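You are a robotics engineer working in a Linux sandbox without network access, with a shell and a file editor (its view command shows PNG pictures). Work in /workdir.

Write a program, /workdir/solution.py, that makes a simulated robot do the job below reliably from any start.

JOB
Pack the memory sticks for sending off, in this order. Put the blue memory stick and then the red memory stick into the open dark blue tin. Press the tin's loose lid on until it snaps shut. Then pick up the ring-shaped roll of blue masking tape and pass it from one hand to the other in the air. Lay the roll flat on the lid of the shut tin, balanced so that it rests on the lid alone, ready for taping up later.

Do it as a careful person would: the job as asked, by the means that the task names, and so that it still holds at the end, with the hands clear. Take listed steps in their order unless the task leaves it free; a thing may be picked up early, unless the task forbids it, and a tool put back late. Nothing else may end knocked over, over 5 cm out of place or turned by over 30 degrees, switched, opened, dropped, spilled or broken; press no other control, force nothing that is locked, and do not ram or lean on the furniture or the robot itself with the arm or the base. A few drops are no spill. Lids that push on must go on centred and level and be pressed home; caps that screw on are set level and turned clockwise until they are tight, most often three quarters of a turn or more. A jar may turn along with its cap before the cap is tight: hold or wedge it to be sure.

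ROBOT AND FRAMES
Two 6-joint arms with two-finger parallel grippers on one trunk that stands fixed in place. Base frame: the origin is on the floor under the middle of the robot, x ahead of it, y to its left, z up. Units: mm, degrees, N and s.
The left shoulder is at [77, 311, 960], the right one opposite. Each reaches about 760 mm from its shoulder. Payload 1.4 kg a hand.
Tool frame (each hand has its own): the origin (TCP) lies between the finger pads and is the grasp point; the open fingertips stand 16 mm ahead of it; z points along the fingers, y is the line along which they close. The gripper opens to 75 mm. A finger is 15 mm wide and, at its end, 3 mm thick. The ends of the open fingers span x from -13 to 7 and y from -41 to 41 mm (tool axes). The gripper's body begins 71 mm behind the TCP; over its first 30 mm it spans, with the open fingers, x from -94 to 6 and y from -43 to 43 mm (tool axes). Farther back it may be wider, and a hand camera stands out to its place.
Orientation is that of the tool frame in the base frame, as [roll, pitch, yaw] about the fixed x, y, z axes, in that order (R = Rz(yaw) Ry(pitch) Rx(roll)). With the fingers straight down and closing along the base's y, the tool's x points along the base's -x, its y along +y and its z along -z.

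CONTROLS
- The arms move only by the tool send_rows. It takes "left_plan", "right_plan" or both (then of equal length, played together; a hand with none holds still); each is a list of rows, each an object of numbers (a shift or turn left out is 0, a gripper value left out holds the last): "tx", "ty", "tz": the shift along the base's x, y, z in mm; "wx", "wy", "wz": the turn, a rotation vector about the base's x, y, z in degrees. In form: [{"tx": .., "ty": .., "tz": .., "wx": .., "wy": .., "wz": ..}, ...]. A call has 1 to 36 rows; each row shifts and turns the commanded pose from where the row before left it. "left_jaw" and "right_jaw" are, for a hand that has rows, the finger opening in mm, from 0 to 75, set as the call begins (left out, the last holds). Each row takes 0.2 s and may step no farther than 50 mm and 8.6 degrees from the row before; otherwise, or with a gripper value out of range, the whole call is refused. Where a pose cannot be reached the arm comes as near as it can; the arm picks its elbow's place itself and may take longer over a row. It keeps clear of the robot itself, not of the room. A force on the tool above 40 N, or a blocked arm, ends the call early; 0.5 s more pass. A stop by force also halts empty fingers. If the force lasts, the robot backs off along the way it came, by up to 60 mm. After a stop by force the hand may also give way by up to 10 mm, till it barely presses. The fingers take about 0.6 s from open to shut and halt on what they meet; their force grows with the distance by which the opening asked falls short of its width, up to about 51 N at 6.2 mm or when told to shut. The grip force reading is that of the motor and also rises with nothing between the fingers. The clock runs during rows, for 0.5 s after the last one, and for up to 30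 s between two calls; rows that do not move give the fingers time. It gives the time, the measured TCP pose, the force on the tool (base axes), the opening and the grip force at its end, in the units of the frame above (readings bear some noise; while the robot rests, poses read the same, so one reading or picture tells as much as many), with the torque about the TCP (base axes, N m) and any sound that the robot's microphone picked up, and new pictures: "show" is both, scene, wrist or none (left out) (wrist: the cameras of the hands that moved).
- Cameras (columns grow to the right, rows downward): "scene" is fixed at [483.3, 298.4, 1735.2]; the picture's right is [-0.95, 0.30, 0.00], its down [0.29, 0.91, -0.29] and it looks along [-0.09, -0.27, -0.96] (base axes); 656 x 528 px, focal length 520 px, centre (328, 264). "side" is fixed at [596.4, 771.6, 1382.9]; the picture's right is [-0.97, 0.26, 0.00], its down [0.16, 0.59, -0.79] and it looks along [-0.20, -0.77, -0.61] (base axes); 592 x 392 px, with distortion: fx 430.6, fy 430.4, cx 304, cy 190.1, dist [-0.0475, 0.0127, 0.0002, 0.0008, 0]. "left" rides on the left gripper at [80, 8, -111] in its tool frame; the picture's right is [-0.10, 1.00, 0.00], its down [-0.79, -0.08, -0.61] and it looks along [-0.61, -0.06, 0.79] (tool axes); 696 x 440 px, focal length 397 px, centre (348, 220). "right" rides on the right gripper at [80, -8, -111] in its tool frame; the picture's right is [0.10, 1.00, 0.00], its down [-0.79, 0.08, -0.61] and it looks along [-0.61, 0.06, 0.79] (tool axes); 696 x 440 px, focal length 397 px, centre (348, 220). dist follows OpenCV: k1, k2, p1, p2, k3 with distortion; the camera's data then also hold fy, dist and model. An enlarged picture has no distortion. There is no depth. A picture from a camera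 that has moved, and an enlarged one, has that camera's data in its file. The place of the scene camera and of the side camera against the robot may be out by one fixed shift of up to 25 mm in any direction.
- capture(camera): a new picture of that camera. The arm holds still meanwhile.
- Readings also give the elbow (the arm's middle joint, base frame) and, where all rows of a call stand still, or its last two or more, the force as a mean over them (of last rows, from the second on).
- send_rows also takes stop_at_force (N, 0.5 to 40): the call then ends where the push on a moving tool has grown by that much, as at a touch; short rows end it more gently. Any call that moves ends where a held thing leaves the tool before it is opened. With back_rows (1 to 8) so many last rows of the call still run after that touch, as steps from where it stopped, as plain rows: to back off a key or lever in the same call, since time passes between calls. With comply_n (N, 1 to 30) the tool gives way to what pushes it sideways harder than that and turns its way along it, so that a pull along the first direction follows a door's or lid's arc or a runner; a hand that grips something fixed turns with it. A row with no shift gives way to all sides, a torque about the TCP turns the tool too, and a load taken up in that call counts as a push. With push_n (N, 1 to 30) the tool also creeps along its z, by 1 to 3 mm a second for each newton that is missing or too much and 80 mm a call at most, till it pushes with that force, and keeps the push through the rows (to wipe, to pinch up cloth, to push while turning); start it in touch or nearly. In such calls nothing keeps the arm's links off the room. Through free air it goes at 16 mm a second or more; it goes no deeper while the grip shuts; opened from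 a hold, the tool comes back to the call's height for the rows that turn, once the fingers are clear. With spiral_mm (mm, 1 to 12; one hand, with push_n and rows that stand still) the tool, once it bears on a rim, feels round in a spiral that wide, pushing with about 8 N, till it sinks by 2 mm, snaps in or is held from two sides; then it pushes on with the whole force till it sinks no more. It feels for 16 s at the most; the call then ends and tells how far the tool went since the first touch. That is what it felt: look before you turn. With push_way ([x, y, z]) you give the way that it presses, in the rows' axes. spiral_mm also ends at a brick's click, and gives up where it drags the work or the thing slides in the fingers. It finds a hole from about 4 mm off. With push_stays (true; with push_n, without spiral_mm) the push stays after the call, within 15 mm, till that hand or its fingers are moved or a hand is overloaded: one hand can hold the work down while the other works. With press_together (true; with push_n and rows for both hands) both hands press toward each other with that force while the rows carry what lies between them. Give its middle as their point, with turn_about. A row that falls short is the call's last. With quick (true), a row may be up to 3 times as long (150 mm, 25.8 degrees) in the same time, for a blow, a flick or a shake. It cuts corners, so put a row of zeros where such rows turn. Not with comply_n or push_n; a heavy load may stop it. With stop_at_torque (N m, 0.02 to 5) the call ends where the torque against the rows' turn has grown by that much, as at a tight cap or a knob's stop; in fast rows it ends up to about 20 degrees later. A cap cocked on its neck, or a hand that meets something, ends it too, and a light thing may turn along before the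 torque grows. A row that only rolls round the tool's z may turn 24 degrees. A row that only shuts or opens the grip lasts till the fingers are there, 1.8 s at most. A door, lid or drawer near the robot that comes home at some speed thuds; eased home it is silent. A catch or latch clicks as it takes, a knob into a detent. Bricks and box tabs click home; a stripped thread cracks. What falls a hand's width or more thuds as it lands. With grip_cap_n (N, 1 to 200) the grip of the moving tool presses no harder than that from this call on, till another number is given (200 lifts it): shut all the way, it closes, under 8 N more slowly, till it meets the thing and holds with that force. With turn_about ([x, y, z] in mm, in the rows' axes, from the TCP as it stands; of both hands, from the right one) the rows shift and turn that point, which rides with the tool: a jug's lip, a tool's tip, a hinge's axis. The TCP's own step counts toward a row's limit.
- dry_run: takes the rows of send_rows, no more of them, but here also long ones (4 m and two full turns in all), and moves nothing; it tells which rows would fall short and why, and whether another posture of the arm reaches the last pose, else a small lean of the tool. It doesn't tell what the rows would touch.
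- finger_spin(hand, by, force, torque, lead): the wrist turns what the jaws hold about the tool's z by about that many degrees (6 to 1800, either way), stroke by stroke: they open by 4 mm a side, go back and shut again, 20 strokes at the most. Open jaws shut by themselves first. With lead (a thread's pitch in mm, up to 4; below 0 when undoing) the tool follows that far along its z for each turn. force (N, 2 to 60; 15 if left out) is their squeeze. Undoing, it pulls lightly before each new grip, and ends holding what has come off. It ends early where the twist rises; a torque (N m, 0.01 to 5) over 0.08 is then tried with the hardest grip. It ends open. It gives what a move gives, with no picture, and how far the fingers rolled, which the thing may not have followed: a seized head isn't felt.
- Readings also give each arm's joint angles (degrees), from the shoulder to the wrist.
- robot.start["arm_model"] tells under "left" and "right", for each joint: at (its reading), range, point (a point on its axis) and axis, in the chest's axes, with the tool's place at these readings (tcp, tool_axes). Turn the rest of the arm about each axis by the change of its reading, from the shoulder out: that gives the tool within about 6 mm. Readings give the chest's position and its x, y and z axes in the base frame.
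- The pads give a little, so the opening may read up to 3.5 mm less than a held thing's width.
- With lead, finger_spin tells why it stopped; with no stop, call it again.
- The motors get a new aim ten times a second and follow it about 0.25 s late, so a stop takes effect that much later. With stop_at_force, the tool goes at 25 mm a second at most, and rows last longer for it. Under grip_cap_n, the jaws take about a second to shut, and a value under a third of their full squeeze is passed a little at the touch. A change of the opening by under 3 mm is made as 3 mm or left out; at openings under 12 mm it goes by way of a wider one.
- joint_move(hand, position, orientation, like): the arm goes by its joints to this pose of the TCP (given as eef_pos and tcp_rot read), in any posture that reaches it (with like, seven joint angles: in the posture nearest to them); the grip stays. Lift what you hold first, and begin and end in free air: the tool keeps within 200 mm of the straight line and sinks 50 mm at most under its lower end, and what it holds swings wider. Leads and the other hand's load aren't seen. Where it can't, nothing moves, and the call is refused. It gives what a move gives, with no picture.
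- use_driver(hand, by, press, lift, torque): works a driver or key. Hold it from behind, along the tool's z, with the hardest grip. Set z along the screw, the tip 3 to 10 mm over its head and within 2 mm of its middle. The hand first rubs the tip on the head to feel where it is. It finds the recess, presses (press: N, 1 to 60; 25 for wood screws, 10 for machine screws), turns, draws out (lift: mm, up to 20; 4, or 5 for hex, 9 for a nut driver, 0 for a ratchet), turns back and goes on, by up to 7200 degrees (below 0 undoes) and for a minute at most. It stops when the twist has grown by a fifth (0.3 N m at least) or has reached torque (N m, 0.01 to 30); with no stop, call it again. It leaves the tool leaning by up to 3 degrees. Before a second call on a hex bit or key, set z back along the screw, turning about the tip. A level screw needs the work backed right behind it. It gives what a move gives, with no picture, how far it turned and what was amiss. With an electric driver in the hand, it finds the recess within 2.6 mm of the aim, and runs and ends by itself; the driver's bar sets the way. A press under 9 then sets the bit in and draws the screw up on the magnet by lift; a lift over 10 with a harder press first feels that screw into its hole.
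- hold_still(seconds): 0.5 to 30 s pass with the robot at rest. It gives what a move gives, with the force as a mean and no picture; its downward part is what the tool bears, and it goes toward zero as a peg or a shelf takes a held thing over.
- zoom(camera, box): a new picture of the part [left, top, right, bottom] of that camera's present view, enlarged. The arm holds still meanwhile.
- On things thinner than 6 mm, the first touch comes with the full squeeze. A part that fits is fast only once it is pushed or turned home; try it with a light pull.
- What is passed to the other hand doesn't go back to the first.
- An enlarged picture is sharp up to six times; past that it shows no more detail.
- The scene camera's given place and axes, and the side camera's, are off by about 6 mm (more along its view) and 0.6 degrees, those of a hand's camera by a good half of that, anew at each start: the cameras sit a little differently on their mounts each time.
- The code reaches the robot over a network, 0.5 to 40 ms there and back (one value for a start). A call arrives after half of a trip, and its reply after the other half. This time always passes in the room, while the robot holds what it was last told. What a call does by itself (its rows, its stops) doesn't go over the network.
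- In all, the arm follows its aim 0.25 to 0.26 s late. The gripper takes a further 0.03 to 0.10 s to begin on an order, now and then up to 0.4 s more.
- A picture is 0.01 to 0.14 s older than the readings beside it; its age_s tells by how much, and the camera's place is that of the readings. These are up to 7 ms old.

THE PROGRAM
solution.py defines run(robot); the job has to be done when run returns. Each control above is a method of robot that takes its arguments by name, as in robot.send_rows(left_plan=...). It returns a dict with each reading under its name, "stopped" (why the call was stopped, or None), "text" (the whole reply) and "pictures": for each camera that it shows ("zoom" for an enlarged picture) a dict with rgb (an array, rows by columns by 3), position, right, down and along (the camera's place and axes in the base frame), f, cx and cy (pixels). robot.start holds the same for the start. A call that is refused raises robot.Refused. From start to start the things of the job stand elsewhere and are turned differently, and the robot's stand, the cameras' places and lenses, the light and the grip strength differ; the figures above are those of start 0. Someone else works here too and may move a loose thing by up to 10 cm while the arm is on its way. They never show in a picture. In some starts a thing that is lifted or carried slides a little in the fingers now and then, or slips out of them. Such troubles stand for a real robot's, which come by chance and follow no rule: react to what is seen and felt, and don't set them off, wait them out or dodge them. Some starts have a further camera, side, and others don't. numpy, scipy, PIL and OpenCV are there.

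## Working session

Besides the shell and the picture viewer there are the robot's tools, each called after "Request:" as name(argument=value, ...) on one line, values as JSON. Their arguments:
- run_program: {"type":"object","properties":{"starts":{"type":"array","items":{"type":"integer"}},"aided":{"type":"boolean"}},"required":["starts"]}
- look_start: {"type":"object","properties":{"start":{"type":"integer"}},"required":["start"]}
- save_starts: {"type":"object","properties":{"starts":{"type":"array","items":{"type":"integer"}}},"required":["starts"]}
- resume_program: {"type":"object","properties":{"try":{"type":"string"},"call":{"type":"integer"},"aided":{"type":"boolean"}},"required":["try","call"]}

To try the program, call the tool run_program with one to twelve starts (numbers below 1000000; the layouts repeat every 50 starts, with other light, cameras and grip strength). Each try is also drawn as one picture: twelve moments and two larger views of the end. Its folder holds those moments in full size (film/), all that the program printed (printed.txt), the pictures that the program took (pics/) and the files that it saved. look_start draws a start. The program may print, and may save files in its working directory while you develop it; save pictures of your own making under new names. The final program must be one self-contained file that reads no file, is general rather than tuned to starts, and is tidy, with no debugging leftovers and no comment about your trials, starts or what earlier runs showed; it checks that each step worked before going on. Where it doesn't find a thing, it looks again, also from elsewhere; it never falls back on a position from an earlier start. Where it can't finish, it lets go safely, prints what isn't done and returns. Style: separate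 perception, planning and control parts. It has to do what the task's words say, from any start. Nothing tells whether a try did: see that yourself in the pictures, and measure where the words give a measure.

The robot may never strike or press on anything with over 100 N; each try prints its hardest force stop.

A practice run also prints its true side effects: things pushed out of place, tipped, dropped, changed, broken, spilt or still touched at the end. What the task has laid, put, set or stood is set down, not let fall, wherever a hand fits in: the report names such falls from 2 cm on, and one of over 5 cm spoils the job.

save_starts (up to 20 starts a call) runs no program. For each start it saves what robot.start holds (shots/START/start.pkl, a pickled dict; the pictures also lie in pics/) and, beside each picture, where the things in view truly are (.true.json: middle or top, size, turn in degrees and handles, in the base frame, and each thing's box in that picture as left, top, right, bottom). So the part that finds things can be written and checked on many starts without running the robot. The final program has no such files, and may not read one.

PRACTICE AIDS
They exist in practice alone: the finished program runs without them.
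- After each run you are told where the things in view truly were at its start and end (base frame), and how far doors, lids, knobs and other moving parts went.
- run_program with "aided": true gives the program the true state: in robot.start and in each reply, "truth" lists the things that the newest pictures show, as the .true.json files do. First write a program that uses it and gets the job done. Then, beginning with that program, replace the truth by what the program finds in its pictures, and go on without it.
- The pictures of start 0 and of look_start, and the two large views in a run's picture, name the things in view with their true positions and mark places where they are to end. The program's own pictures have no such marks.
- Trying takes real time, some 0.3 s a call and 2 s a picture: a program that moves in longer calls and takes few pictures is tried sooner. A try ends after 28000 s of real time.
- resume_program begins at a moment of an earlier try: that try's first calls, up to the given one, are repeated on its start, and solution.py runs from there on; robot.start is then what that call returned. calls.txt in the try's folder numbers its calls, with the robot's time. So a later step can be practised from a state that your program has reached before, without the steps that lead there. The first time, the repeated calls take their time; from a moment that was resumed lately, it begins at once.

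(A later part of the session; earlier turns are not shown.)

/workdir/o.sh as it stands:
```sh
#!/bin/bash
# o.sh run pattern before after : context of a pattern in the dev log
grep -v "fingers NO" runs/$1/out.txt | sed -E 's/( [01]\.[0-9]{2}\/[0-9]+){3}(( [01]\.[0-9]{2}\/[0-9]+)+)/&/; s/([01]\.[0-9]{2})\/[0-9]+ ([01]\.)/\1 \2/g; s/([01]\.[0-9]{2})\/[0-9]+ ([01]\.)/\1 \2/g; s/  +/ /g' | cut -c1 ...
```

```bash
cd /workdir; cat src/p4_eyes.py src/p6_arm.py; cat exp/dev2.py
```

```text
# ======================================================================================
# Perception: looking
# ======================================================================================

WORK_AREA = ((220, 780), (-500, 520))       # x and y range in which things are sought


class View:
    """One picture, and the measuring of things in it."""

    def __init__(self, world, camera, picture):
        self.world, self.camera, self.picture = world, camera, picture
        if camera in HANDS:
            world.note_reading(camera, picture.pose @ inverse(world.mounts[camera]))
        world.allow_for_motion()

    def cover(self, parts, margin=3):
        to_camera = inverse(self.world.camera(self.camera))
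        return self.picture.cover([carry(to_camera, part) for part in parts], margin)

    def robot_parts(self):
        world, parts = self.world, []
        joint = box(*[(-45, 45)] * 3)
        for hand in HANDS:
            tool = world.tool(hand)
            parts += [carry(tool, part) for part in gripper_parts(world.openings[hand])]
            if hand != self.camera:
                wrist = carry(tool, world.kinematics[hand].wrist)
                parts += [carry(tool, CAMERA_BOX), np.vstack([joint + wrist, joint + wrist + (0, 0, 70),
                                                              joint + world.elbows[hand]])]
        return parts

    def hidden(self, name):
        """Mask of where the robot or another thing would hide this thing."""
        world = self.world
        eye, to_thing = world.camera(self.camera)[:3, 3], inverse(world.frame(name))

        def distance(thing):
            return length(carry(world.frame(thing), (0, 0, SHAPES[thing].size[2])) - eye)

        def hides(other):
            if (world.bearer(name) in HANDS or world.moves_with(name, other)
                    or other in STICKS and world.bearer(other) == "tin"):
                return False
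            return world.bearer(other) in (*HANDS, name) or distance(other) < distance(name)

        parts = [part for part in self.robot_parts() if carry(to_thing, part)[:, 2].max() > SHAPES[name].size[2]]
        mask = self.cover(parts + [carry(world.frame(other), piece) for other in world.anchors if hides(other)
                                   for piece in SHAPES[other].pieces or [SHAPES[other].body]])
        if name in STICKS and world.bearer(name) == "tin":
            mask |= cv2.dilate(1 - self.cover([carry(world.frame("tin"), TIN_MOUTH)], 0), np.ones((5, 5), np.uint8))
        return mask

    def shows(self, name):
        """The share of a thing that should be in plain sight."""
        points = carry(self.world.view_of(name, self.camera)(None), SHAPES[name].body)
        return (self.picture.shows(self.picture.project(points), self.hidden(name)) & (points[:, 2] > 30)).mean()

    def measure_fingers(self):
        """Learns from the fingertips where the camera sits on the hand."""
        world, picture = self.world, self.picture

        def view_at(state):
            return inverse(world.mount(self.camera, state))

        expected, covariance = world.expect(view_at)
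        fit = fit_lines(picture, lambda view: finger_lines(picture, world.openings[self.camera], view),
                        np.zeros(picture.rgb.shape[:2], np.uint8), expected, expected, covariance,
                        min(8 * np.sqrt(np.trace(covariance[:3, :3])), 24))
        if fit.support > 0.7:
            world.absorb(view_at, fit)
        return fit.support > 0.7

    def unclaimed(self, name, frame):
        """A function that tells which places, given in a frame, aren't known to be another thing's."""
        world = self.world
        others = {other: inverse(world.frame(other)) @ frame for other in world.anchors
                  if other != name and other not in STICKS}

        def test(x, y):
            free = np.ones(x.shape, bool)
            for other, to_other in others.items():
                u, v, level = np.moveaxis(carry(to_other, np.dstack([x, y, 0 * x])), -1, 0)
                free &= (outside_by(u, v, *SHAPES[other].size[:2], SHAPES[other].radius) > 4) | (np.abs(level) > 3)
            return free

        return test

    def candidates(self, name, count):
        """The best rough matches of a thing all over the desk."""
        top = TopView(self.picture, self.world.camera(self.camera), self.cover(self.robot_parts()),
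                      WORK_AREA, self.world.desk() + SHAPES[name].size[2], 2.0)
        return top.search(name, self.unclaimed(name, self.world.frame("desk")), count)

    def sight(self, name, radius):
        """The best rough match of a thing in its own plane, within radius of where it is believed to be."""
        world, shape = self.world, SHAPES[name]
        frame, half = world.frame(name), radius + shape.size[0] / 2 + 20
        top = TopView(self.picture, inverse(frame) @ world.camera(self.camera), self.hidden(name),
                      [(-half, half)] * 2, shape.size[2], 1.0 if half < 120 else 1.5)
        unclaimed = self.unclaimed(name, frame)
        best, = top.search(name, lambda x, y: (np.hypot(x, y) < radius) & unclaimed(x, y),
                           on_desk=world.bearer(name) == "desk")
        yaw = wrap(yaw_of(best.frame), shape.period) if shape.period else 0
        return Sighting(frame @ flat_pose(*best.frame[:3, 3], yaw), best.score)

    def expect(self, name, freedom=np.zeros(6)):
        """A thing's pose in the camera's frame and its covariance, given some more freedom on its bearer."""
        world = self.world
        expected, covariance = world.expect(world.view_of(name, self.camera))
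        axes = np.kron(np.eye(2), world.view_of(world.bearer(name), self.camera)(None)[:3, :3]) * freedom
        return expected, covariance + axes @ axes.T

    def fit(self, name, start=None, freedom=np.zeros(6)):
        """Fits a thing's lines, beginning where it is believed to be or at another pose."""
        picture = self.picture
        expected, covariance = self.expect(name, freedom)
        doubt = np.sqrt(np.trace(covariance[:3, :3])) + np.radians(np.sqrt(np.trace(covariance[3:, 3:]))) * 30
        if start is not None:
            expected, doubt = inverse(self.world.camera(self.camera)) @ start, 2.0
        reach = min(2 * doubt, 7) * picture.focal[0] / max(expected[2, 3], 50)
        return fit_lines(picture, lambda view: thing_lines(picture, name, view), self.hidden(name),
                         expected, expected, covariance, reach)

    def restarts(self, name, radius):
        """Poses from which to fit a thing anew: at and round its rough match and where it is believed to be."""
        world, sighting = self.world, self.sight(name, radius)
        believed = world.frame(name)
        middles = [sighting.frame, believed] if sighting.score > 0.25 else [believed]
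        starts = [None, middles[0]]
        starts += [middle @ pose(shift) for middle in middles for shift in ((6, 0, 0), (-6, 0, 0), (0, 6, 0), (0, -6, 0))]
        if world.bearer(name) in HANDS:
            axes = world.frame(world.bearer(name))[:3, :3]
            return starts + [shifted(believed, axes @ (x, 0, z)) for x in (0, -6, 6) for z in (5, -5, 10, -10, 15)]
        return starts + [believed @ pose(shift) for shift in box((-9, 9), (-9, 9), (0,)) if radius > 30]

    def measure(self, name, radius=0):
        """Measures a thing where it is believed to be or, failing that, within radius; tells if it was there."""
        world = self.world
        held = world.bearer(name) in HANDS
        freedom = SLIPPED if held else ROUGH
        at_rest, moved = self.expect(name), self.expect(name, freedom)

        def credit(fit):
            return (fit.count >= 20) * (fit.support - np.clip((world.surprise(fit, *moved) - 4) / 15, 0, 0.2))

        fits = [self.fit(name)]
        if radius and (credit(fits[0]) < 0.95 or world.surprise(fits[0], *at_rest) > 4):
            for start in self.restarts(name, radius):
                fits.append(self.fit(name, start, freedom))
                if max(map(credit, fits)) > 0.95 and len(fits) > 2:
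                    break
        best = max(fits, key=credit)
        askew = world.surprise(best, *moved) > 7
        if credit(best) < 0.6 or askew and "tin" in name:
            return False
        if world.surprise(best, *at_rest) > 5:
            world.loosen(name, freedom + 3 * LOOSE * askew)
        world.absorb(world.view_of(name, self.camera), best)
        return True


class Eyes:
    """Takes pictures and keeps the world's estimate up to date."""

    LIKELY, CERTAIN = 0.98, 1.3     # quality of a match: its lines' support plus half its colours' score

    def __init__(self, robot, world):
        self.robot, self.world = robot, world

    def view(self, camera):
        return View(self.world, camera, Picture(self.robot.capture(camera=camera)["pictures"][camera]))

    def enlarge(self, view, frame, radius):
        """A closer view of what lies within radius of a pose."""
        picture = view.picture
        point = carry(inverse(self.world.camera(view.camera)), frame[:3, 3])
        size = np.array([picture.width, picture.height])
        half = np.clip(radius * picture.focal[0] / point[2] / picture.height, 1 / 12, 0.5) * size
        middle = np.clip(picture.project(point), half, size - half)
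        corners = np.r_[middle - half, middle + half].round().astype(int).tolist()
        reply = self.robot.zoom(camera=view.camera, box=corners)
        return View(self.world, view.camera, Picture(reply["pictures"]["zoom"], picture.wood))

    def find(self, name, view, guesses=()):
        """Seeks a thing all over the desk, and near guesses (pose, bearer); tells if it was found."""
        world, matches = self.world, []
        places = [(sighting.frame, "desk", 12) for sighting in view.candidates(name, 4) if sighting.score > 0.2]
        for frame, bearer, radius in places + [(*guess, 35) for guess in guesses]:
            world.put(name, frame, bearer, ROUGH)
            close = self.enlarge(view, frame, SHAPES[name].size[0] / 2 + radius + 18)
            sighting = close.sight(name, radius)
            fit = close.fit(name, sighting.frame)
            matches.append((fit.support + sighting.score / 2, sighting.frame, bearer, fit))
            if matches[-1][0] > self.CERTAIN:
                break
        quality, frame, bearer, fit = max(matches, key=lambda match: match[0], default=[0] * 4)
        if quality < self.LIKELY:
            world.forget(name)
            return False
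        world.put(name, frame, bearer, ROUGH)
        world.absorb(world.view_of(name, view.camera), fit)
        return True

    def free_desk(self, view):
        """A function that tells which points lie over desk that has none but the known things on it."""
        world, maps = self.world, view.picture.maps
        known = view.cover([carry(world.frame(name), SHAPES[name].body) for name in world.anchors], 4)
        taken = ((maps["wood"] < 0.5) | (maps["light"] < -0.9)) & (known == 0)

        def is_free(points):
            points = np.c_[points[:, :2], np.full(len(points), world.desk())]
            return view.picture.shows(view.picture.project(carry(inverse(world.camera(view.camera)), points)), taken)

        return is_free


# ======================================================================================
# Control: one arm
# ======================================================================================

class Arm:
    """Brings a hand to true poses, making up for the readings' errors and the joints' friction."""

    FRICTION = np.array([0.21, 0.7, 0.35, 0.27, 0.3, 0.27])     # degrees by which a joint trails
    STIFFNESS = np.radians([80, 80, 80, 10, 10, 10])            # N m for each degree

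    def __init__(self, robot, world, hand):
        self.robot, self.world, self.hand = robot, world, hand
        self.kinematics = world.kinematics[hand]
        self.command = world.readings[hand]     # where the tool would be read without friction
        self.sounds = ""                        # all that was heard since this was last emptied
        self.reply = None

    @property
    def tool(self):
        return self.world.tool(self.hand)

    @property
    def opening(self):
        return self.world.openings[self.hand]

    def send(self, commands, opening=None, **options):
        """Plays a list of commanded poses, and tells whether it got to the end."""
        steps = []
        for command in commands:
            way = difference(command, self.command)
            for left in range(int(max(length(way[:3]) / 48, length(way[3:]) / 8.3)) + 1, 0, -1):
                steps.append(np.round(difference(command, self.command) / left, 1))
                self.command = nudged(self.command, steps[-1])
        for first in range(0, len(steps), 36):
            rows = [dict(zip(("tx", "ty", "tz", "wx", "wy", "wz"), step.tolist())) for step in steps[first:first + 36]]
            if opening is not None:
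                options[f"{self.hand}_jaw"] = float(opening)
            try:
                self.reply = self.robot.send_rows(**{f"{self.hand}_plan": rows}, **options)
            except self.robot.Refused as refusal:
                self.command = self.world.readings[self.hand]
                raise StepFailed(f"a move was refused: {refusal}") from refusal
            self.world.note(self.reply)
            self.sounds += str(self.reply.get("heard", ""))
            if self.reply["stopped"] or "out of reach" in self.reply["text"]:
                self.command = self.world.readings[self.hand]
                return False
        return True

    def joints_for(self, goal):
        joints = self.world.joints_for(self.hand, goal)
        if joints is None or self.kinematics.room(joints) < 0:
            raise StepFailed(f"the {self.hand} arm cannot reach {np.round(goal[:3, 3])}")
        return joints

    def path_to(self, goal, pace):
        """Commands that lead the joints evenly to a true pose, each ahead by its friction."""
        now, forward = self.world.joints[self.hand], self.kinematics.forward
        way = self.joints_for(goal) - now
        lead = np.sign(way) * self.FRICTION * (np.abs(way) > 0.25 * self.FRICTION)
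        samples = [forward(now + part * way) for part in np.linspace(0, 1, 11)]
        steps = np.array([difference(after, before) for before, after in zip(samples, samples[1:])])
        count = 15 * max(np.linalg.norm(steps[:, :3], axis=1).max() / pace,
                         np.linalg.norm(steps[:, 3:], axis=1).max() / 8)
        parts = np.linspace(0, 1, int(count) + 3)
        parts = parts * parts * (3 - 2 * parts)
        points, errors = bulk(self.world, self.hand, self.opening), self.world.joint_errors(self.hand)
        lowest = np.array([carry(forward(now + errors + part * way), points)[:, 2].min() for part in parts])
        commands = []
        for part, dip in zip(parts, (1 - parts) * lowest[0] + parts * lowest[-1] - lowest):
            command = forward(now + lead + part * way)
            lifted = raised(command, max(dip, 0))
            commands.append(lifted if self.kinematics.slack(lifted) > 0 else command)
        return commands

    def move(self, goal, pace=35, opening=None):
        if not self.send(self.path_to(goal, pace), opening):
            raise StepFailed(f"the {self.hand} arm was stopped: {self.reply['stopped'] or 'out of reach'}")

    def push_down(self, force):
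        """Winds the joints up so that the fingertips, which must be in touch, push straight down."""
        joints, forward = self.world.joints[self.hand], self.kinematics.forward
        true = joints + self.world.joint_errors(self.hand)
        rises = np.array([(forward(true + 0.1 * unit) - forward(true))[2] @ (*TIP, 1) for unit in np.eye(6)])
        lead = -force * rises / np.radians(0.1) / 1000 / self.STIFFNESS
        return self.send([forward(joints + lead + np.clip(lead, -self.FRICTION, self.FRICTION))] * 2)

    def set_jaw(self, opening, **options):
        self.send([self.command] * 4, opening, **options)


import pickle, sys, time, traceback
np.set_printoptions(precision=1,suppress=True,linewidth=170)
class Spy:
    def __init__(s,robot):
        s.r=robot; s.start=robot.start; s.Refused=robot.Refused; s.log=[dict(robot.start,call='start')]; s.truth={}; s.n=0; s.see(robot.start); s.clock=0
    def see(s,rep):
        for t in rep.get('truth') or []:
            k={'tin':'tin','tin lid':'lid','masking tape':'roll'}.get(t['name'])
            if k: s.truth[k]=t
        st=[t for t in rep.get('truth') or [] if t['name']=='memory stick']
        if st: s.truth['sticks']=st
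    def __getattr__(s,name):
        f=getattr(s.r,name)
        def g(**kw):
            rep=f(**kw); s.n+=1; s.log.append({k:v for k,v in dict(rep,call=name,args=kw).items() if k!='pictures'}); s.see(rep); s.clock=rep.get('clock',s.clock)
            if 'pictures' in rep and rep['pictures']: s.last_pictures=rep['pictures']
            extra=[l for l in rep['text'].split('\n') if not l.startswith(('left_','right_','clock','chest','left joints','right joints'))] if name!='capture' and name!='zoom' else []
            if extra: print('   #',s.n,' / '.join(extra)[:400])
            return rep
        return g
def desc(F): return f"{F[:3,3]} yaw {yaw_of(F):.1f} tilt {tilt_of(F):.1f}"
SPY=None
def patch(cls,name):
    def deco(f):
        old=getattr(cls,name); setattr(cls,name,lambda self,*a,**k:f(old,self,*a,**k))
    return deco
def truth_of(name,F):
    T=SPY.truth; ts=T.get('sticks',[]) if 'stick' in name else [T[name.replace('shut tin','lid')]] if name.replace('shut tin','lid') in T else []
    if not ts: return ''
    c=carry(F,(0,0,18.5 if name=='shut tin' else SHAPES[name].size[2]/2)); t=min(ts,key=lambda t:length(c-t['centre']))
    return f" ERR {c-t['centre']} {wrap(yaw_of(F)-t['yaw']-(90 if 'stick' in name else 0),180) if name!='roll' else 0:.0f}"
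@patch(View,'fit')
def _(old,self,*a,**k):
    f=old(self,*a,**k); self.fits=getattr(self,'fits',[])+[f]; return f
@patch(View,'measure')
def _(old,self,name,radius=0):
    W=self.world; self.fits=[]; v0=W.view_of(name,self.camera)(None); sh=self.shows(name)
    snap=pickle.dumps({k:v for k,v in W.__dict__.items() if k!='kinematics'})
    ok=old(self,name,radius); d=difference(W.view_of(name,self.camera)(None),v0)
    pickle.dump((snap,self.camera,SPY.last_pictures,name,radius),open(f'm{SPY.n:03d}_{name.replace(" ","_")}.pkl','wb'))
    print(f"    {SPY.n} {self.camera[0]} {name}@{W.bearer(name)} {'ok' if ok else 'NO'} sh{sh:.1f}",' '.join(f'{f.support:.2f}/{f.count}' for f in self.fits),f"d{length(d[:3]):.1f}/{length(d[3:]):.1f}",desc(W.frame(name) if W.bearer(name)=='desk' else W.on_bearer(name)),truth_of(name,W.frame(name)))
    return ok
@patch(View,'measure_fingers')
def _(old,self):
    ok=old(self)
    if not ok: print('    ',SPY.n,'fingers NO')
    return ok
@patch(Eyes,'find')
def _(old,self,name,view,guesses=()):
    ok=old(self,name,view,guesses); print('  find',SPY.n,view.camera,name,desc(self.world.frame(name)) if ok else 'NO',self.world.bearer(name)); return ok
@patch(Planner,'next_transfer')
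def _(old,self,names):
    t=old(self,names)
    if t is None: return t
    print(f"PLAN #{SPY.n} t={SPY.clock:.0f} {t.hand} {t.name} -> {t.bearer} {desc(t.goal) if t.bearer else ''} pitch {t.grip.pitch} open {t.grip.opening} merit {t.merit:.0f}",t.then.grip.pitch if t.then else ''); return t
@patch(Worker,'come_down')
def _(old,self,arm,goal,name,*a):
    ok=None
    try: ok=old(self,arm,goal,name,*a); return ok
    finally:
        T=SPY.truth; tr=np.subtract(T['lid']['centre'],T['tin']['centre']) if self.world.load(arm.hand)=='lid' and 'lid' in T and 'tin' in T else ''
        try: print('  down',SPY.n,ok,difference(goal(),arm.tool),'F',arm.reply[arm.hand+'_contact_force'],tr)
        except KeyError: pass
@patch(Planner,'meeting')
def _(old,self,*a):
    g,lean=old(self,*a); print('  meeting',g[:3,3],lean); return g,lean
@patch(Arm,'set_jaw')
def _(old,self,opening,**k):
    old(self,opening,**k); print('  jaw',SPY.n,self.hand,opening,'->',self.opening,'grip',self.reply[self.hand+'_gripper_force'],'F',self.reply[self.hand+'_contact_force'])
@patch(Arm,'push_down')
def _(old,self,force):
    ok=old(self,force); T=SPY.truth; print('  push',SPY.n,force,self.tool[:3,3],'F',self.reply[self.hand+'_contact_force'],*[(T[k]['centre'],T[k]['foot_top_z'][0]) for k in ('tin','lid') if k in T]); return ok
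@patch(Job,'check')
def _(old,self,name):
    print('FINISH',SPY.n,name); old(self,name)
def run(robot):
    global SPY
    real=sys.stdout; sys.stdout=open('out.txt','w'); SPY=Spy(robot); t0=time.time()
    try: main(SPY)
    except Exception: traceback.print_exc(file=sys.stdout)
    finally:
        pickle.dump(SPY.log,open('log.pkl','wb')); print('END calls',SPY.n,'clock',SPY.clock,'real',round(time.time()-t0)); sys.stdout.flush()
        print(''.join(l[:150] for l in open('out.txt') if l.startswith(('Trouble','Not done','END','Traceback'))),file=real)
def main(robot): Job(robot).run()
```

```bash
cd /workdir; cat src/p5_plan.py
```

```text
# ======================================================================================
# Planning: grips and goals
# ======================================================================================

CARRY_HEIGHT = 45.0         # of the lowest part of a hand or its load over the desk, on the way
SIDES = {"left": 1, "right": -1}        # each hand takes the roll's wall on its own side


@dataclass
class Grip:
    tool: np.ndarray        # in the thing's frame
    width: float            # of what lies between the fingers
    opening: float          # before they shut
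    force: float
    cost: float
    pitch: float
    hands: tuple = HANDS
    rough: bool = False     # good only for moving the thing across the desk


@dataclass
class Transfer:
    """A hand takes a thing and brings it to goal, a pose in the bearer's frame, or hands it on to another."""
    name: str
    hand: str
    grip: Grip
    bearer: str
    goal: np.ndarray
    merit: float = 0.0
    then: "Transfer" = None


def touching(point, heading, pitch):
    """The tool with the lowest edge of its fingertips at point's height."""
    tool = tool_pose(point + turn((0, 0, heading)) @ (5 * np.sin(np.radians(pitch)), 0, 0), heading, pitch)
    return raised(tool, point[2] - carry(tool, finger_end(1, 0))[:, 2].min())


def make_grips():
    def grip(point, heading, pitch, width, opening, cost=0.0, force=20.0, **more):
        return Grip(touching(point, heading, pitch), width, opening, force, cost + abs(pitch - 15) / 10, pitch, **more)

    product, pitches = itertools.product, (-10, 0, 10, 17, 24, 30, 36)
    stick = [grip((0, 0, 0), heading, pitch, 56, opening, (72 - opening) / 2)
             for heading, pitch, opening in product((90, -90), pitches, (72, 64))]
    stick += [grip((6, 0, 0), heading, pitch, 18, 40, 5) for heading, pitch in product((0, 180), pitches)]
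    lid = [grip((x, 0, 0), heading, pitch, 61, opening, abs(x) / 8 + (OPEN - opening) / 2, force=35, rough=pitch > 24)
           for x, heading, pitch, opening in product((0, -20, 20), (0, 180), pitches, (OPEN, 68))]
    tin = [grip((x, 0, 7), heading, pitch, 60, OPEN, abs(x) / 8)
           for x, heading, pitch in product((0, -20, 20), (0, 180), pitches)]
    # The fingers widen on one side only: the tips are set off so that the pads bear evenly on the curved wall.
    roll = [grip(turn((0, 0, heading)) @ (0.35 * (pitch - 25), 47 * SIDES[hand], 7), heading, pitch, 18, 46,
                 force=35, hands=(hand,))
            for heading, hand, pitch in product(range(0, 360, 15), HANDS, (5, 12, 20, 28, 35))]
    return {"blue stick": stick, "red stick": stick, "lid": lid, "tin": tin, "shut tin": tin, "roll": roll}


GRIPS = make_grips()
BEARERS = {"blue stick": "tin", "red stick": "tin", "lid": "tin", "roll": "shut tin"}      # in the job's order
GOALS = {   # where each thing belongs, in its bearer's frame; the sticks lie side by side
    **{name: [flat_pose(0, y, TIN_FLOOR, yaw) for y in (-12, 12) for yaw in (0, 180)] for name in STICKS},
    "lid": [flat_pose(0, 0, 18, yaw) for yaw in (0, 180)],
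    "roll": [flat_pose(0, 0, 20, yaw) for yaw in range(0, 360, 15)],
}


def release_opening(name, grip):
    """Inside the tin there is little room to open the fingers."""
    return grip.width + 7 if name in STICKS else grip.opening


@functools.lru_cache(None)
def gripper_points(opening):
    """Points all over the gripper and its camera, in the tool frame."""
    blocks = [share * part[:, None] + (1 - share) * part for part in (*gripper_parts(opening), CAMERA_BOX)
              for share in (0.12, 0.25, 0.38, 0.5)]
    return np.unique(np.vstack([block.reshape(-1, 3) for block in blocks]).round(), axis=0)


def bulk(world, hand, opening):
    """Points of a hand and its load, in the tool frame."""
    load = world.load(hand)
    parts = [carry(world.on_bearer(load), SHAPES[load].body)] if load else []
    return np.vstack([gripper_points(round(opening)), *parts])


def clearance(points, layout):
    """The least distance from points to the things of a layout; below 0 if they reach into one."""
    least = 99.0
    points = points[points[:, 2] < points[:, 2].min() + 70]
    for name, frame in layout.items():
        shape = SHAPES[name]
        x, y, z = carry(inverse(frame), points).T
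        aside, above = outside_by(x, y, *shape.size[:2], shape.radius), z - shape.size[2]
        if shape.wall:
            aside = np.maximum(aside, -aside - shape.wall)
        apart = np.where(np.minimum(aside, above) > 0, np.hypot(aside, above), np.maximum(aside, above))
        least = min(least, apart.min())
    return least


def without(layout, *names):
    return {name: frame for name, frame in layout.items() if name not in names}


# ======================================================================================
# Planning: what to move where
# ======================================================================================

class Planner:
    """Chooses hands, grips and places. A layout gives the poses of the things that are not in a hand."""

    TIGHT, EASY, AMPLE = 2.0, 7.0, 12.0         # slack of the joints
    WRISTS_APART = 155.0                        # the robot keeps its wrists from coming much nearer

    def __init__(self, world):
        self.world = world
        self.is_free = lambda points: np.ones(len(points), bool)
        self.taker = None                       # the hand that the roll has been passed to

    def layout(self):
        world = self.world
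        return {name: world.frame(name) for name in world.anchors
                if not any(world.moves_with(name, hand) for hand in HANDS)}

    def ease(self, hand, tool):
        """The slack that an arm has at a pose and on the way down to it."""
        slack = self.world.slack(hand, tool)
        return slack if slack < 0 else min(slack, self.world.slack(hand, raised(tool, 30)))

    def holds(self, name, layout, hands=HANDS):
        """The ways to take a thing, as transfers without a goal, best first."""
        found, others = [], without(layout, name)
        for hand, grip in itertools.product(hands, GRIPS[name]):
            tool = layout[name] @ grip.tool
            ease = self.ease(hand, tool) if hand in grip.hands else 0
            if ease >= self.TIGHT:
                points = carry(tool, gripper_points(grip.opening))
                room = clearance(points, others)
                if room > 1.5:
                    clutter = 1 - self.is_free(points[points[:, 2] < points[:, 2].min() + 25]).mean()
                    merit = min(ease, 16) / 2 + min(room, 8) - grip.cost - 10 * clutter
                    found.append(Transfer(name, hand, grip, None, None, merit))
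        return sorted(found, key=lambda hold: -hold.merit)

    def complete(self, holds, layout, bearer, goals, margin):
        """The best transfer that begins with one of these holds and ends at one of the goals, or None."""
        base, best = layout[bearer] if bearer in layout else self.world.frame(bearer), None
        holds = [hold for hold in holds if bearer == "desk" or not hold.grip.rough]
        for hold, goal in itertools.product(holds, goals):
            if best and hold.merit + 13 <= best.merit:
                break
            tool = base @ goal @ hold.grip.tool
            ease = self.ease(hold.hand, tool)
            if ease >= margin:
                others = without(layout, *[name for name in layout if self.world.moves_with(name, hold.name)])
                inside = STICKS if hold.name not in STICKS and bearer != "desk" else ()
                room = min(clearance(carry(tool, gripper_points(release_opening(hold.name, hold.grip))), others),
                           clearance(carry(base @ goal, SHAPES[hold.name].body), without(others, bearer, *inside)))
                twist = abs(self.world.joints_for(hold.hand, tool)[5])
                merit = hold.merit + min(ease, 16) / 2 + min(room, 5) - twist / 60
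                if room > 1 and (best is None or merit > best.merit):
                    best = replace(hold, bearer=bearer, goal=goal, merit=merit)
        return best

    def passing(self, layout, margin):
        """The best way for one hand to take up the roll and for the other to lay it down, or None.

        Hands that differ in pitch have more room side by side.
        """
        options = []
        for giver, taker in (HANDS, HANDS[::-1]):
            takes = self.holds("roll", layout, [giver])
            grips = {grip.pitch: grip for grip in GRIPS["roll"] if takes and taker in grip.hands}
            lays = [self.complete([Transfer("roll", taker, grip, None, None, -grip.cost)], layout,
                                  BEARERS["roll"], GOALS["roll"], margin) for grip in grips.values()]
            options += [replace(take, then=lay, merit=take.merit + lay.merit + abs(take.grip.pitch - lay.grip.pitch) / 4)
                        for take in takes for lay in lays if lay]
        return max(options, key=lambda option: option.merit, default=None)

    def in_turn(self, names, layout, margin):
        """The first of the transfers that bring these things where they belong, or None if any fails."""
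        layout, plans = dict(layout), []
        for name in names:
            if name == "roll" and "tin" in layout:
                layout = {**without(layout, "tin", "lid", *STICKS), "shut tin": layout["tin"]}
            if name == "roll" and not self.taker:
                plans.append(self.passing(layout, margin))
            else:
                holds = self.holds(name, layout, [self.taker] if name == "roll" else HANDS)
                plans.append(self.complete(holds, layout, BEARERS[name], GOALS[name], margin))
            if plans[-1] is None:
                return None
            layout[name] = layout[BEARERS[name]] @ (plans[-1].then or plans[-1]).goal
        return plans[0]

    def spots(self, name, near):
        """Free places for a thing in the desk's frame, those first that differ least from a pose."""
        world, shape = self.world, SHAPES[name]
        others = {other: frame for other, frame in self.layout().items() if not world.moves_with(other, name)}
        outline = rounded_solid(shape.size[0] + 30, shape.size[1] + 30, shape.radius + 15,
                                [(inset, 0) for inset in (0, 10, 20)], 6)
        shifts, turns = range(-200, 201, 20), range(-80, 81, 20) if shape.period else range(-180, 180, 45)
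        for x, y, yaw in sorted(itertools.product(shifts, shifts, turns),
                                key=lambda move: np.hypot(*move[:2]) / 50 + abs(move[2]) / 35):
            spot = flat_pose(near[0, 3] + x, near[1, 3] + y, 0, yaw_of(near) + yaw)
            points = carry(world.frame("desk") @ spot, outline)
            if self.is_free(points).mean() > 0.98 and clearance(points, others) > 3:
                yield spot

    def make_room(self, moved, names):
        """A transfer of one thing across the desk after which all of these things can be dealt with, or None."""
        world, layout = self.world, self.layout()
        holds = self.holds(moved, layout, [self.taker] if moved == "roll" and self.taker else HANDS)[:20]
        for spot in itertools.islice(self.spots(moved, layout[moved]), 600 if holds else 0):
            move = world.frame("desk") @ spot @ inverse(layout[moved])
            after = {name: move @ frame if world.moves_with(name, moved) else frame for name, frame in layout.items()}
            plan = self.complete(holds, layout, "desk", [spot], self.EASY)
            if plan and self.in_turn(names, after, self.AMPLE):
                return plan
        return None

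    def next_transfer(self, names):
        """What to move next so as to get these things where they belong, or None."""
        layout, first = self.layout(), names[:1]
        names = first + [name for name in names[1:] if name in layout and self.holds(name, without(layout, "tin"))]
        plan = (self.in_turn(names, layout, self.EASY) or self.make_room(BEARERS[names[0]], names)
                or self.in_turn(first, layout, self.TIGHT))
        for moved in sorted(layout, key=lambda name: (name != BEARERS[names[0]], name != names[0])):
            plan = plan or self.make_room(moved, first)
        return plan

    def as_held(self, plan):
        """A transfer with its grip as it has turned out; a stick that has rolled a little will fall flat by itself."""
        held = self.world.on_bearer(plan.name)
        if plan.name in STICKS:
            held[:3, :3] = plan.grip.tool[:3, :3].T
        return replace(plan, grip=replace(plan.grip, tool=inverse(held)))

    def end_of(self, plan):
        """The tool's pose at the end of a transfer under way."""
        return self.world.frame(plan.bearer) @ plan.goal @ self.as_held(plan).grip.tool

    @staticmethod
    def facing_ahead(grip):
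        """The turn of the roll that makes a hand on its wall point straight ahead."""
        return pose(rotation=turn((0, 0, np.degrees(np.arctan2(*grip.tool[:2, 1])))))

    def taking(self, plan, lean):
        """The taker's grip in the roll's frame: across from the giver, and leaning away from it."""
        grip, side = plan.then.grip, SIDES[plan.then.hand]
        pivot = pose((0, 47 * side, 16))
        leaned = pivot @ pose((0, 0, -4), turn((-side * lean, 0, 0))) @ inverse(pivot)
        return inverse(self.facing_ahead(self.as_held(plan).grip)) @ leaned @ self.facing_ahead(grip) @ grip.tool

    def meeting(self, plan, least_lean):
        """Where the giver holds the roll out, level and low between the arms, and how far the taker leans."""
        world, hands, giving = self.world, (plan.hand, plan.then.hand), self.as_held(plan).grip
        middle = np.mean([arm.base for arm in world.kinematics.values()], axis=0) + (0, 0, world.desk() + CARRY_HEIGHT)
        for ahead, lean in itertools.product(range(420, 299, -20), least_lean + np.arange(0, 16, 3)):
            ring = pose(middle + (ahead, 0, 0)) @ self.facing_ahead(giving)
            tools = ring @ giving.tool, ring @ self.taking(plan, lean)
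            if min(map(world.slack, hands, tools)) > self.EASY:
                if length(np.subtract(*map(world.wrist_as_read, hands, tools))) > self.WRISTS_APART:
                    return tools[0], lean
        raise StepFailed("no place was found to pass the roll")

    def set_aside(self, plan, near):
        """A transfer of a held thing to a free place on the desk."""
        for spot in self.spots(plan.name, near):
            aside = self.complete([self.as_held(plan)], self.layout(), "desk", [spot], self.EASY)
            if aside:
                return aside
        raise StepFailed(f"no place was found for the {plan.name}")

    # Poses on the way

    def parked(self, hand):
        base = self.world.kinematics[hand].base
        offset = np.array([180, 160 * np.sign(base[1]), self.world.desk() + 195])
        return tool_pose(base + offset, np.degrees(np.arctan2(offset[1], offset[0])), 0)

    def sweep(self, hand):
        """Poses from which a hand's camera overlooks its half of the desk."""
        base = self.world.kinematics[hand].base
        return [tool_pose(np.array([base[0] + 270, base[1] * share, self.world.desk() + 180]), 0, -10)
                for share in (0.95, 0.3)]

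    def within_reach(self, hand, tool):
        """A pose in free air, leaned and shifted as little as will let the arm get there."""
        inward = (self.world.kinematics[hand].base - tool[:3, 3]) * (1, 1, 0)
        inward /= length(inward)
        for lean, shift in sorted(itertools.product(range(-16, 17, 4), range(-40, 41, 10)),
                                  key=lambda change: abs(change[0]) + abs(change[1]) / 2):
            changed = nudged(tool, np.r_[shift * inward, lean * np.cross((0, 0, 1), inward)])
            if self.world.slack(hand, changed) > 1:
                return changed
        return tool

    def viewpoint(self, hand, name):
        """The steepest easy pose from which an empty hand has a good look at a thing."""
        over = carry(self.world.frame(name), (0, 0, SHAPES[name].size[2])) + (0, 0, CARRY_HEIGHT + 10)
        way = over - self.world.kinematics[hand].base
        heading = np.degrees(np.arctan2(way[1], way[0]))
        tools = [touching(over - 35 * turn((0, 0, heading))[:, 0], heading, pitch) for pitch in range(0, 41, 5)]
        return self.within_reach(hand, max(tools, key=lambda tool: min(self.ease(hand, tool), self.AMPLE)))

    def nearest_hand(self, name):
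        return min(HANDS, key=lambda hand: length((self.world.frame(name)[:3, 3] - self.world.kinematics[hand].base)[:2]))

    def over(self, hand, tool):
        """The tool raised to where the hand and its load pass over everything."""
        points = carry(tool, bulk(self.world, hand, OPEN))
        tops = [carry(frame, SHAPES[name].body)[:, 2].max() for name, frame in self.layout().items()]
        floor = max([self.world.desk() + CARRY_HEIGHT] + [top + 20 for top in tops])
        height = max(floor - points[:, 2].min(), self.hover_height(hand, tool, OPEN) + 5)
        return self.within_reach(hand, raised(tool, height))

    def hover_height(self, hand, tool, opening):
        """How far over a pose the hand and its load have room to settle."""
        points, layout = carry(tool, bulk(self.world, hand, opening)), self.layout()
        return next((height for height in range(14, 60, 3) if clearance(points + (0, 0, height), layout) > 12), 60)

    def run_up(self, hand, tool):
        """A small level offset from which every joint that matters comes to a pose without turning back."""
        outward = (tool[:3, 3] - self.world.kinematics[hand].base) * (1, 1, 0)
        return (3 * np.cross((0, 0, SIDES[hand]), outward) - 4 * outward) / length(outward)

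    def just_beside(self, hand, tool):
        """A pose near the lid's goal, in much the same posture, from over which half of the tin shows."""
        world, across = self.world, tool[:3, 1] * (1, 1, 0)
        tools = [shifted(tool, side * across + 12 * np.cross((0, 0, 1), across)) for side in (30, -30)]
        return min((near for near in tools if min(self.ease(hand, near), world.slack(hand, tool)) > self.TIGHT),
                   key=lambda near: length(world.joints_for(hand, near) - world.joints_for(hand, tool)),
                   default=max(tools, key=lambda near: self.ease(hand, near)))

    def beside(self, hand, name, tool):
        """A pose near the tool's goal from which the camera looks past the load at what will bear it."""
        tool = self.over(hand, tool)
        across = tool[:3, 1] * (1, 1, 0)
        back = np.cross((0, 0, 1), across)
        offset = self.world.on_bearer(name)[1, 3]
        sides = [np.sign(offset)] if abs(offset) > 20 else [1, -1]
        shifts = [(offset + 85 * side) * across + way * back for side in sides for way in (45, 75)]
        if name in STICKS:
            shifts = [35 * back + (0, 0, 10)]
        shift = max(shifts, key=lambda shift: min(self.world.slack(hand, shifted(tool, shift)), self.AMPLE))
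        views = (self.within_reach(hand, shifted(tool, share * shift)) for share in (1, 0.8, 0.6, 0.4))
        return next((view for view in views if self.world.slack(hand, view) > 0), tool)
```

```bash
cd /workdir; for s in 68 100 168 113 62; do echo "=== $s"; ./o.sh 026_start$s Trouble 7 4; done
```

```text
=== 68
FINISH 52 blue stick
 54 l tin@desk ok sh1.0 1.00/113 d3.6/0.3 [492.9 33.4 748.4] yaw 161.8 tilt 0.0 ERR [-8.1 -4.6 -1.1] -0
 54 l blue stick@tin ok sh1.0 0.55 0.57 0.58 0.57 0.61 0.57 0.15 0.60 0.59 0.21 0.54/36 d1.5/0.7 [ -2.6 -13.3 4. ] yaw 179.6 tilt 0.0 ERR [-6.6 -5.7 -1.8] -1
PLAN #54 t=80 right red stick -> tin [ 0. 12. 4.] yaw 0.0 tilt 0.0 pitch 24 open 72 merit 28 
 57 r red stick@desk ok sh1.0 1.00/73 d5.9/0.1 [ 552.6 -214.2 749.2] yaw 89.9 tilt 0.0 ERR [-7.4 -2.2 -0.8] -0
 60 r red stick@desk NO sh1.0 0.00 0.00 0.00 0.00 0.00 0.00 0.00/0 d0.0/0.0 [ 554. -213.4 748.3] yaw 90.0 tilt 0.0 ERR [47. 70.6 -1.7] -3
 down 60 False [ 6.8 7.7 -22.3 0.2 -0.8 0.2] F [-1.1, -1.8, 2.5] 
Trouble: the red stick is not under the hand.
PLAN #62 t=102 right red stick -> tin [ 0. 12. 4.] yaw 0.0 tilt 0.0 pitch 24 open 72 merit 28 
 64 r red stick@desk ok sh1.0 0.00 0.00 1.00/63 d88.7/3.2 [ 502.6 -284.9 748.2] yaw 93.2 tilt 0.0 ERR [-4.4 -0.9 -1.8] 0
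PLAN #64 t=107 right red stick -> tin [ 0. 12. 4.] yaw 0.0 tilt 0.0 pitch 24 open 72 merit 28 
 66 r red stick@desk ok sh1.0 1.00/77 d2.1/0.5 [ 503.2 -286.4 748.6] yaw 93.5 tilt 0.0 ERR [-3.8 -2.4 -1.4] 1
=== 100
 find 9 scene blue stick [487.9 95.2 750. ] yaw 90.2 tilt 0.0 desk
 find 11 scene red stick [ 499.2 -263.5 750. ] yaw 90.2 tilt 0.0 desk
 14 r tin@desk ok sh1.0 0.87 0.72 1.00/85 d18.2/2.6 [455.8 4.2 751.9] yaw 83.7 tilt 0.0 ERR [-10.2 5.2 2.4] -0
PLAN #14 t=16 left blue stick -> tin [ 0. 12. 4.] yaw 0.0 tilt 0.0 pitch 17 open 72 merit 28 
 17 l blue stick@desk ok sh1.0 1.00/72 d7.9/2.4 [491.4 102.4 751.2] yaw 90.1 tilt 0.0 ERR [-8.6 4.4 1.2] 0
 20 l blue stick@desk NO sh1.0 0.00 0.00 0.00 0.00 0.00 0.00 0.00/0 d0.0/0.0 [491.6 102.6 750. ] yaw 90.1 tilt 0.0 ERR [55.6 10.6 -0. ] 2
 down 20 False [ 3.1 -4.5 -20.2 -0.1 -0.3 0.4] F [0.5, 0.5, 1.7] 
Trouble: the blue stick is not under the hand.
PLAN #22 t=39 left blue stick -> tin [ 0. 12. 4.] yaw 0.0 tilt 0.0 pitch 17 open 72 merit 28 
 24 l blue stick@desk ok sh1.0 0.00 0.00 0.96/86 d63.9/2.2 [431.2 94.1 750.2] yaw 87.9 tilt 0.0 ERR [-4.8 2.1 0.2] -0
PLAN #24 t=45 left blue stick -> tin [ 0. -12. 4.] yaw 0.0 tilt 0.0 pitch 30 open 72 merit 23 
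 26 l blue stick@desk ok sh1.0 1.00/76 d3.5/0.5 [432.5 95.2 750.2] yaw 87.3 tilt 0.0 ERR [-3.5 3.2 0.2] -1
=== 168
 26 l tin@left ok sh0.9 0.97/115 d0.1/0.0 [ 5.8 0.1 21. ] yaw -0.0 tilt 24.4 ERR [-6.6 -3.5 1. ] 0
 down 27 True [ 0.2 -1.4 -0.3 -0.1 -0.2 -0.2] F [-4.9, 2.9, 2.8] 
 jaw 28 left 75.0 -> 75.1 grip 0.0 F [-4.1, 2.8, 1.3]
PLAN #29 t=40 left blue stick -> tin [ 0. -12. 4.] yaw 180.0 tilt 0.0 pitch 17 open 72 merit 26 
 31 l blue stick@desk ok sh1.0 1.00/76 d3.4/0.4 [541.9 147. 750.5] yaw 90.0 tilt 0.0 ERR [-8.1 -1. 0.5] 0
 34 l blue stick@desk NO sh1.0 0.00 0.00 0.00 0.00 0.00 0.00 0.00/0 d0.0/0.0 [542. 146.9 750.4] yaw 90.0 tilt 0.0 ERR [-58. 22.9 0.4] 0
 down 34 False [ 7.3 -4.7 -12.2 -0.4 -1. -0.2] F [-6.5, 2.9, 0.5] 
Trouble: the blue stick is not under the hand.
PLAN #36 t=53 left blue stick -> tin [ 0. -12. 4.] yaw 180.0 tilt 0.0 pitch 17 open 72 merit 26 
 38 l blue stick@desk ok sh1.0 0.00 0.00 1.00/62 d57.8/0.2 [593.3 119.1 750.4] yaw 89.9 tilt 0.0 ERR [-6.7 -4.9 0.4] -0
PLAN #38 t=59 left blue stick -> tin [ 0. -12. 4.] yaw 180.0 tilt 0.0 pitch 24 open 72 merit 26 
 40 l blue stick@desk ok sh1.0 1.00/77 d2.6/0.4 [593.2 119. 750.3] yaw 90.2 tilt 0.0 ERR [-6.8 -5. 0.3] 0
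=== 113
 11 r tin@desk ok sh1.0 0.95 1.00 1.00/73 d6.1/4.9 [ 526. -134.8 751.4] yaw 2.2 tilt 0.0 ERR [2. 4.2 1.9] 0
PLAN #11 t=16 right blue stick -> tin [ 0. 12. 4.] yaw 180.0 tilt 0.0 pitch 30 open 72 merit 26 
 13 r blue stick@desk ok sh1.0 0.61 0.62 0.94 0.94 0.35 0.92 0.92 0.83 0.61 0.10 0.61 0.18 0.00 0.92 0.14/10 d18.3/2.6 [507.9 71.8 750.5] yaw 88.0 tilt 0.1 ERR [ 7.9 23.8
PLAN #13 t=19 right blue stick -> tin [ 0. 12. 4.] yaw 180.0 tilt 0.0 pitch 36 open 72 merit 26 
 15 r blue stick@desk ok sh1.0 0.94 0.90 0.90 0.90 0.90 0.93 0.90 0.93 0.90 0.91 0.93 0.20 0.93 0.16 0.00/0 d0.5/1.1 [506.5 73.3 750.5] yaw 87.1 tilt 0.1 ERR [ 6.5 25.3 0
 18 r blue stick@desk NO sh1.0 0.00 0.00 0.00 0.00 0.00 0.00 0.00/0 d0.0/0.0 [506.5 73.2 750.5] yaw 87.1 tilt 0.1 ERR [59.5 4.2 0.5] 8
 down 18 False [ -1.2 1.9 -25.2 -0.3 0.9 0.1] F [2.4, 1.8, 1.4] 
Trouble: the blue stick is not under the hand.
PLAN #20 t=36 right blue stick -> tin [ 0. 12. 4.] yaw 180.0 tilt 0.0 pitch 36 open 72 merit 26 
 23 r blue stick@desk ok sh1.0 0.00 0.00 0.92 0.91 0.38 0.32 0.92 0.00 0.00 0.00 0.00 0.00 0.00 0.00 0.00/0 d59.0/10.3 [452.1 96.9 750.5] yaw 76.7 tilt 0.1 ERR [ 5. 27.9 
PLAN #23 t=44 right blue stick -> tin [ 0. 12. 4.] yaw 180.0 tilt 0.0 pitch 36 open 72 merit 26 
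 25 r blue stick@desk ok sh1.0 0.91 0.91 0.91 0.91 0.82 0.91 0.91 0.91 0.91 0.91 0.91 0.71 0.12 0.55 0.16/12 d2.6/0.5 [452.5 95.6 750.5] yaw 77.1 tilt 0.1 ERR [ 5.5 26.7 
=== 62
 push 94 6 [485.4 32.3 781.4] F [0.4, 0.7, 7.9] ([485.0, 42.0, 758.0], 750.0) ([485.0, 39.0, 768.0], 767.0)
 push 95 12 [485.6 31.5 779.8] F [5.1, 2.8, 14.5] ([485.0, 42.0, 758.0], 750.0) ([485.0, 39.0, 768.0], 767.0)
 push 96 17 [484.2 31.4 778.3] F [-5.7, -3.1, 17.4] ([485.0, 42.0, 758.0], 750.0) ([485.0, 39.0, 768.0], 767.0)
 push 97 21 [483.5 30.3 776.2] F [0.2, -0.1, 21.6] ([485.0, 42.0, 758.0], 750.0) ([485.0, 39.0, 768.0], 767.0)
 push 98 1 [484.1 31.6 782.1] F [-11.5, -7.8, 3.0] ([485.0, 42.0, 758.0], 750.0) ([483.0, 38.0, 769.0], 767.0)
 101 r lid@right ok sh0.8 1.00/172 d0.1/0.1 [ 4.7 -0.1 16.8] yaw -179.8 tilt 22.4 ERR [ 2.9 -5.5 -1.7] -0
 101 r tin@desk ok sh0.9 0.96/107 d2.4/0.7 [487.5 36.7 748.5] yaw 105.6 tilt 0.0 ERR [ 2.5 -5.3 -1. ] 1
Trouble: the lid cannot be put in its place as it is held.
 103 r lid@right ok sh0.8 1.00/172 d0.0/0.0 [ 4.7 -0.1 16.8] yaw -179.8 tilt 22.4 ERR [ 3. -5.5 -1.9] 0
 106 r lid@right ok sh0.8 1.00/172 d0.0/0.0 [ 4.7 -0.1 16.8] yaw -179.8 tilt 22.4 ERR [ 0.3 -5.2 -3.4] -0
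 down 107 True [-2.7 -1.6 0.7 -0.2 0.6 0. ] F [0.5, 0.6, 1.3] [ -21. -169. -5.]
 jaw 108 right 75.0 -> 75.0 grip 0.0 F [-1.2, -1.0, 2.6]
```

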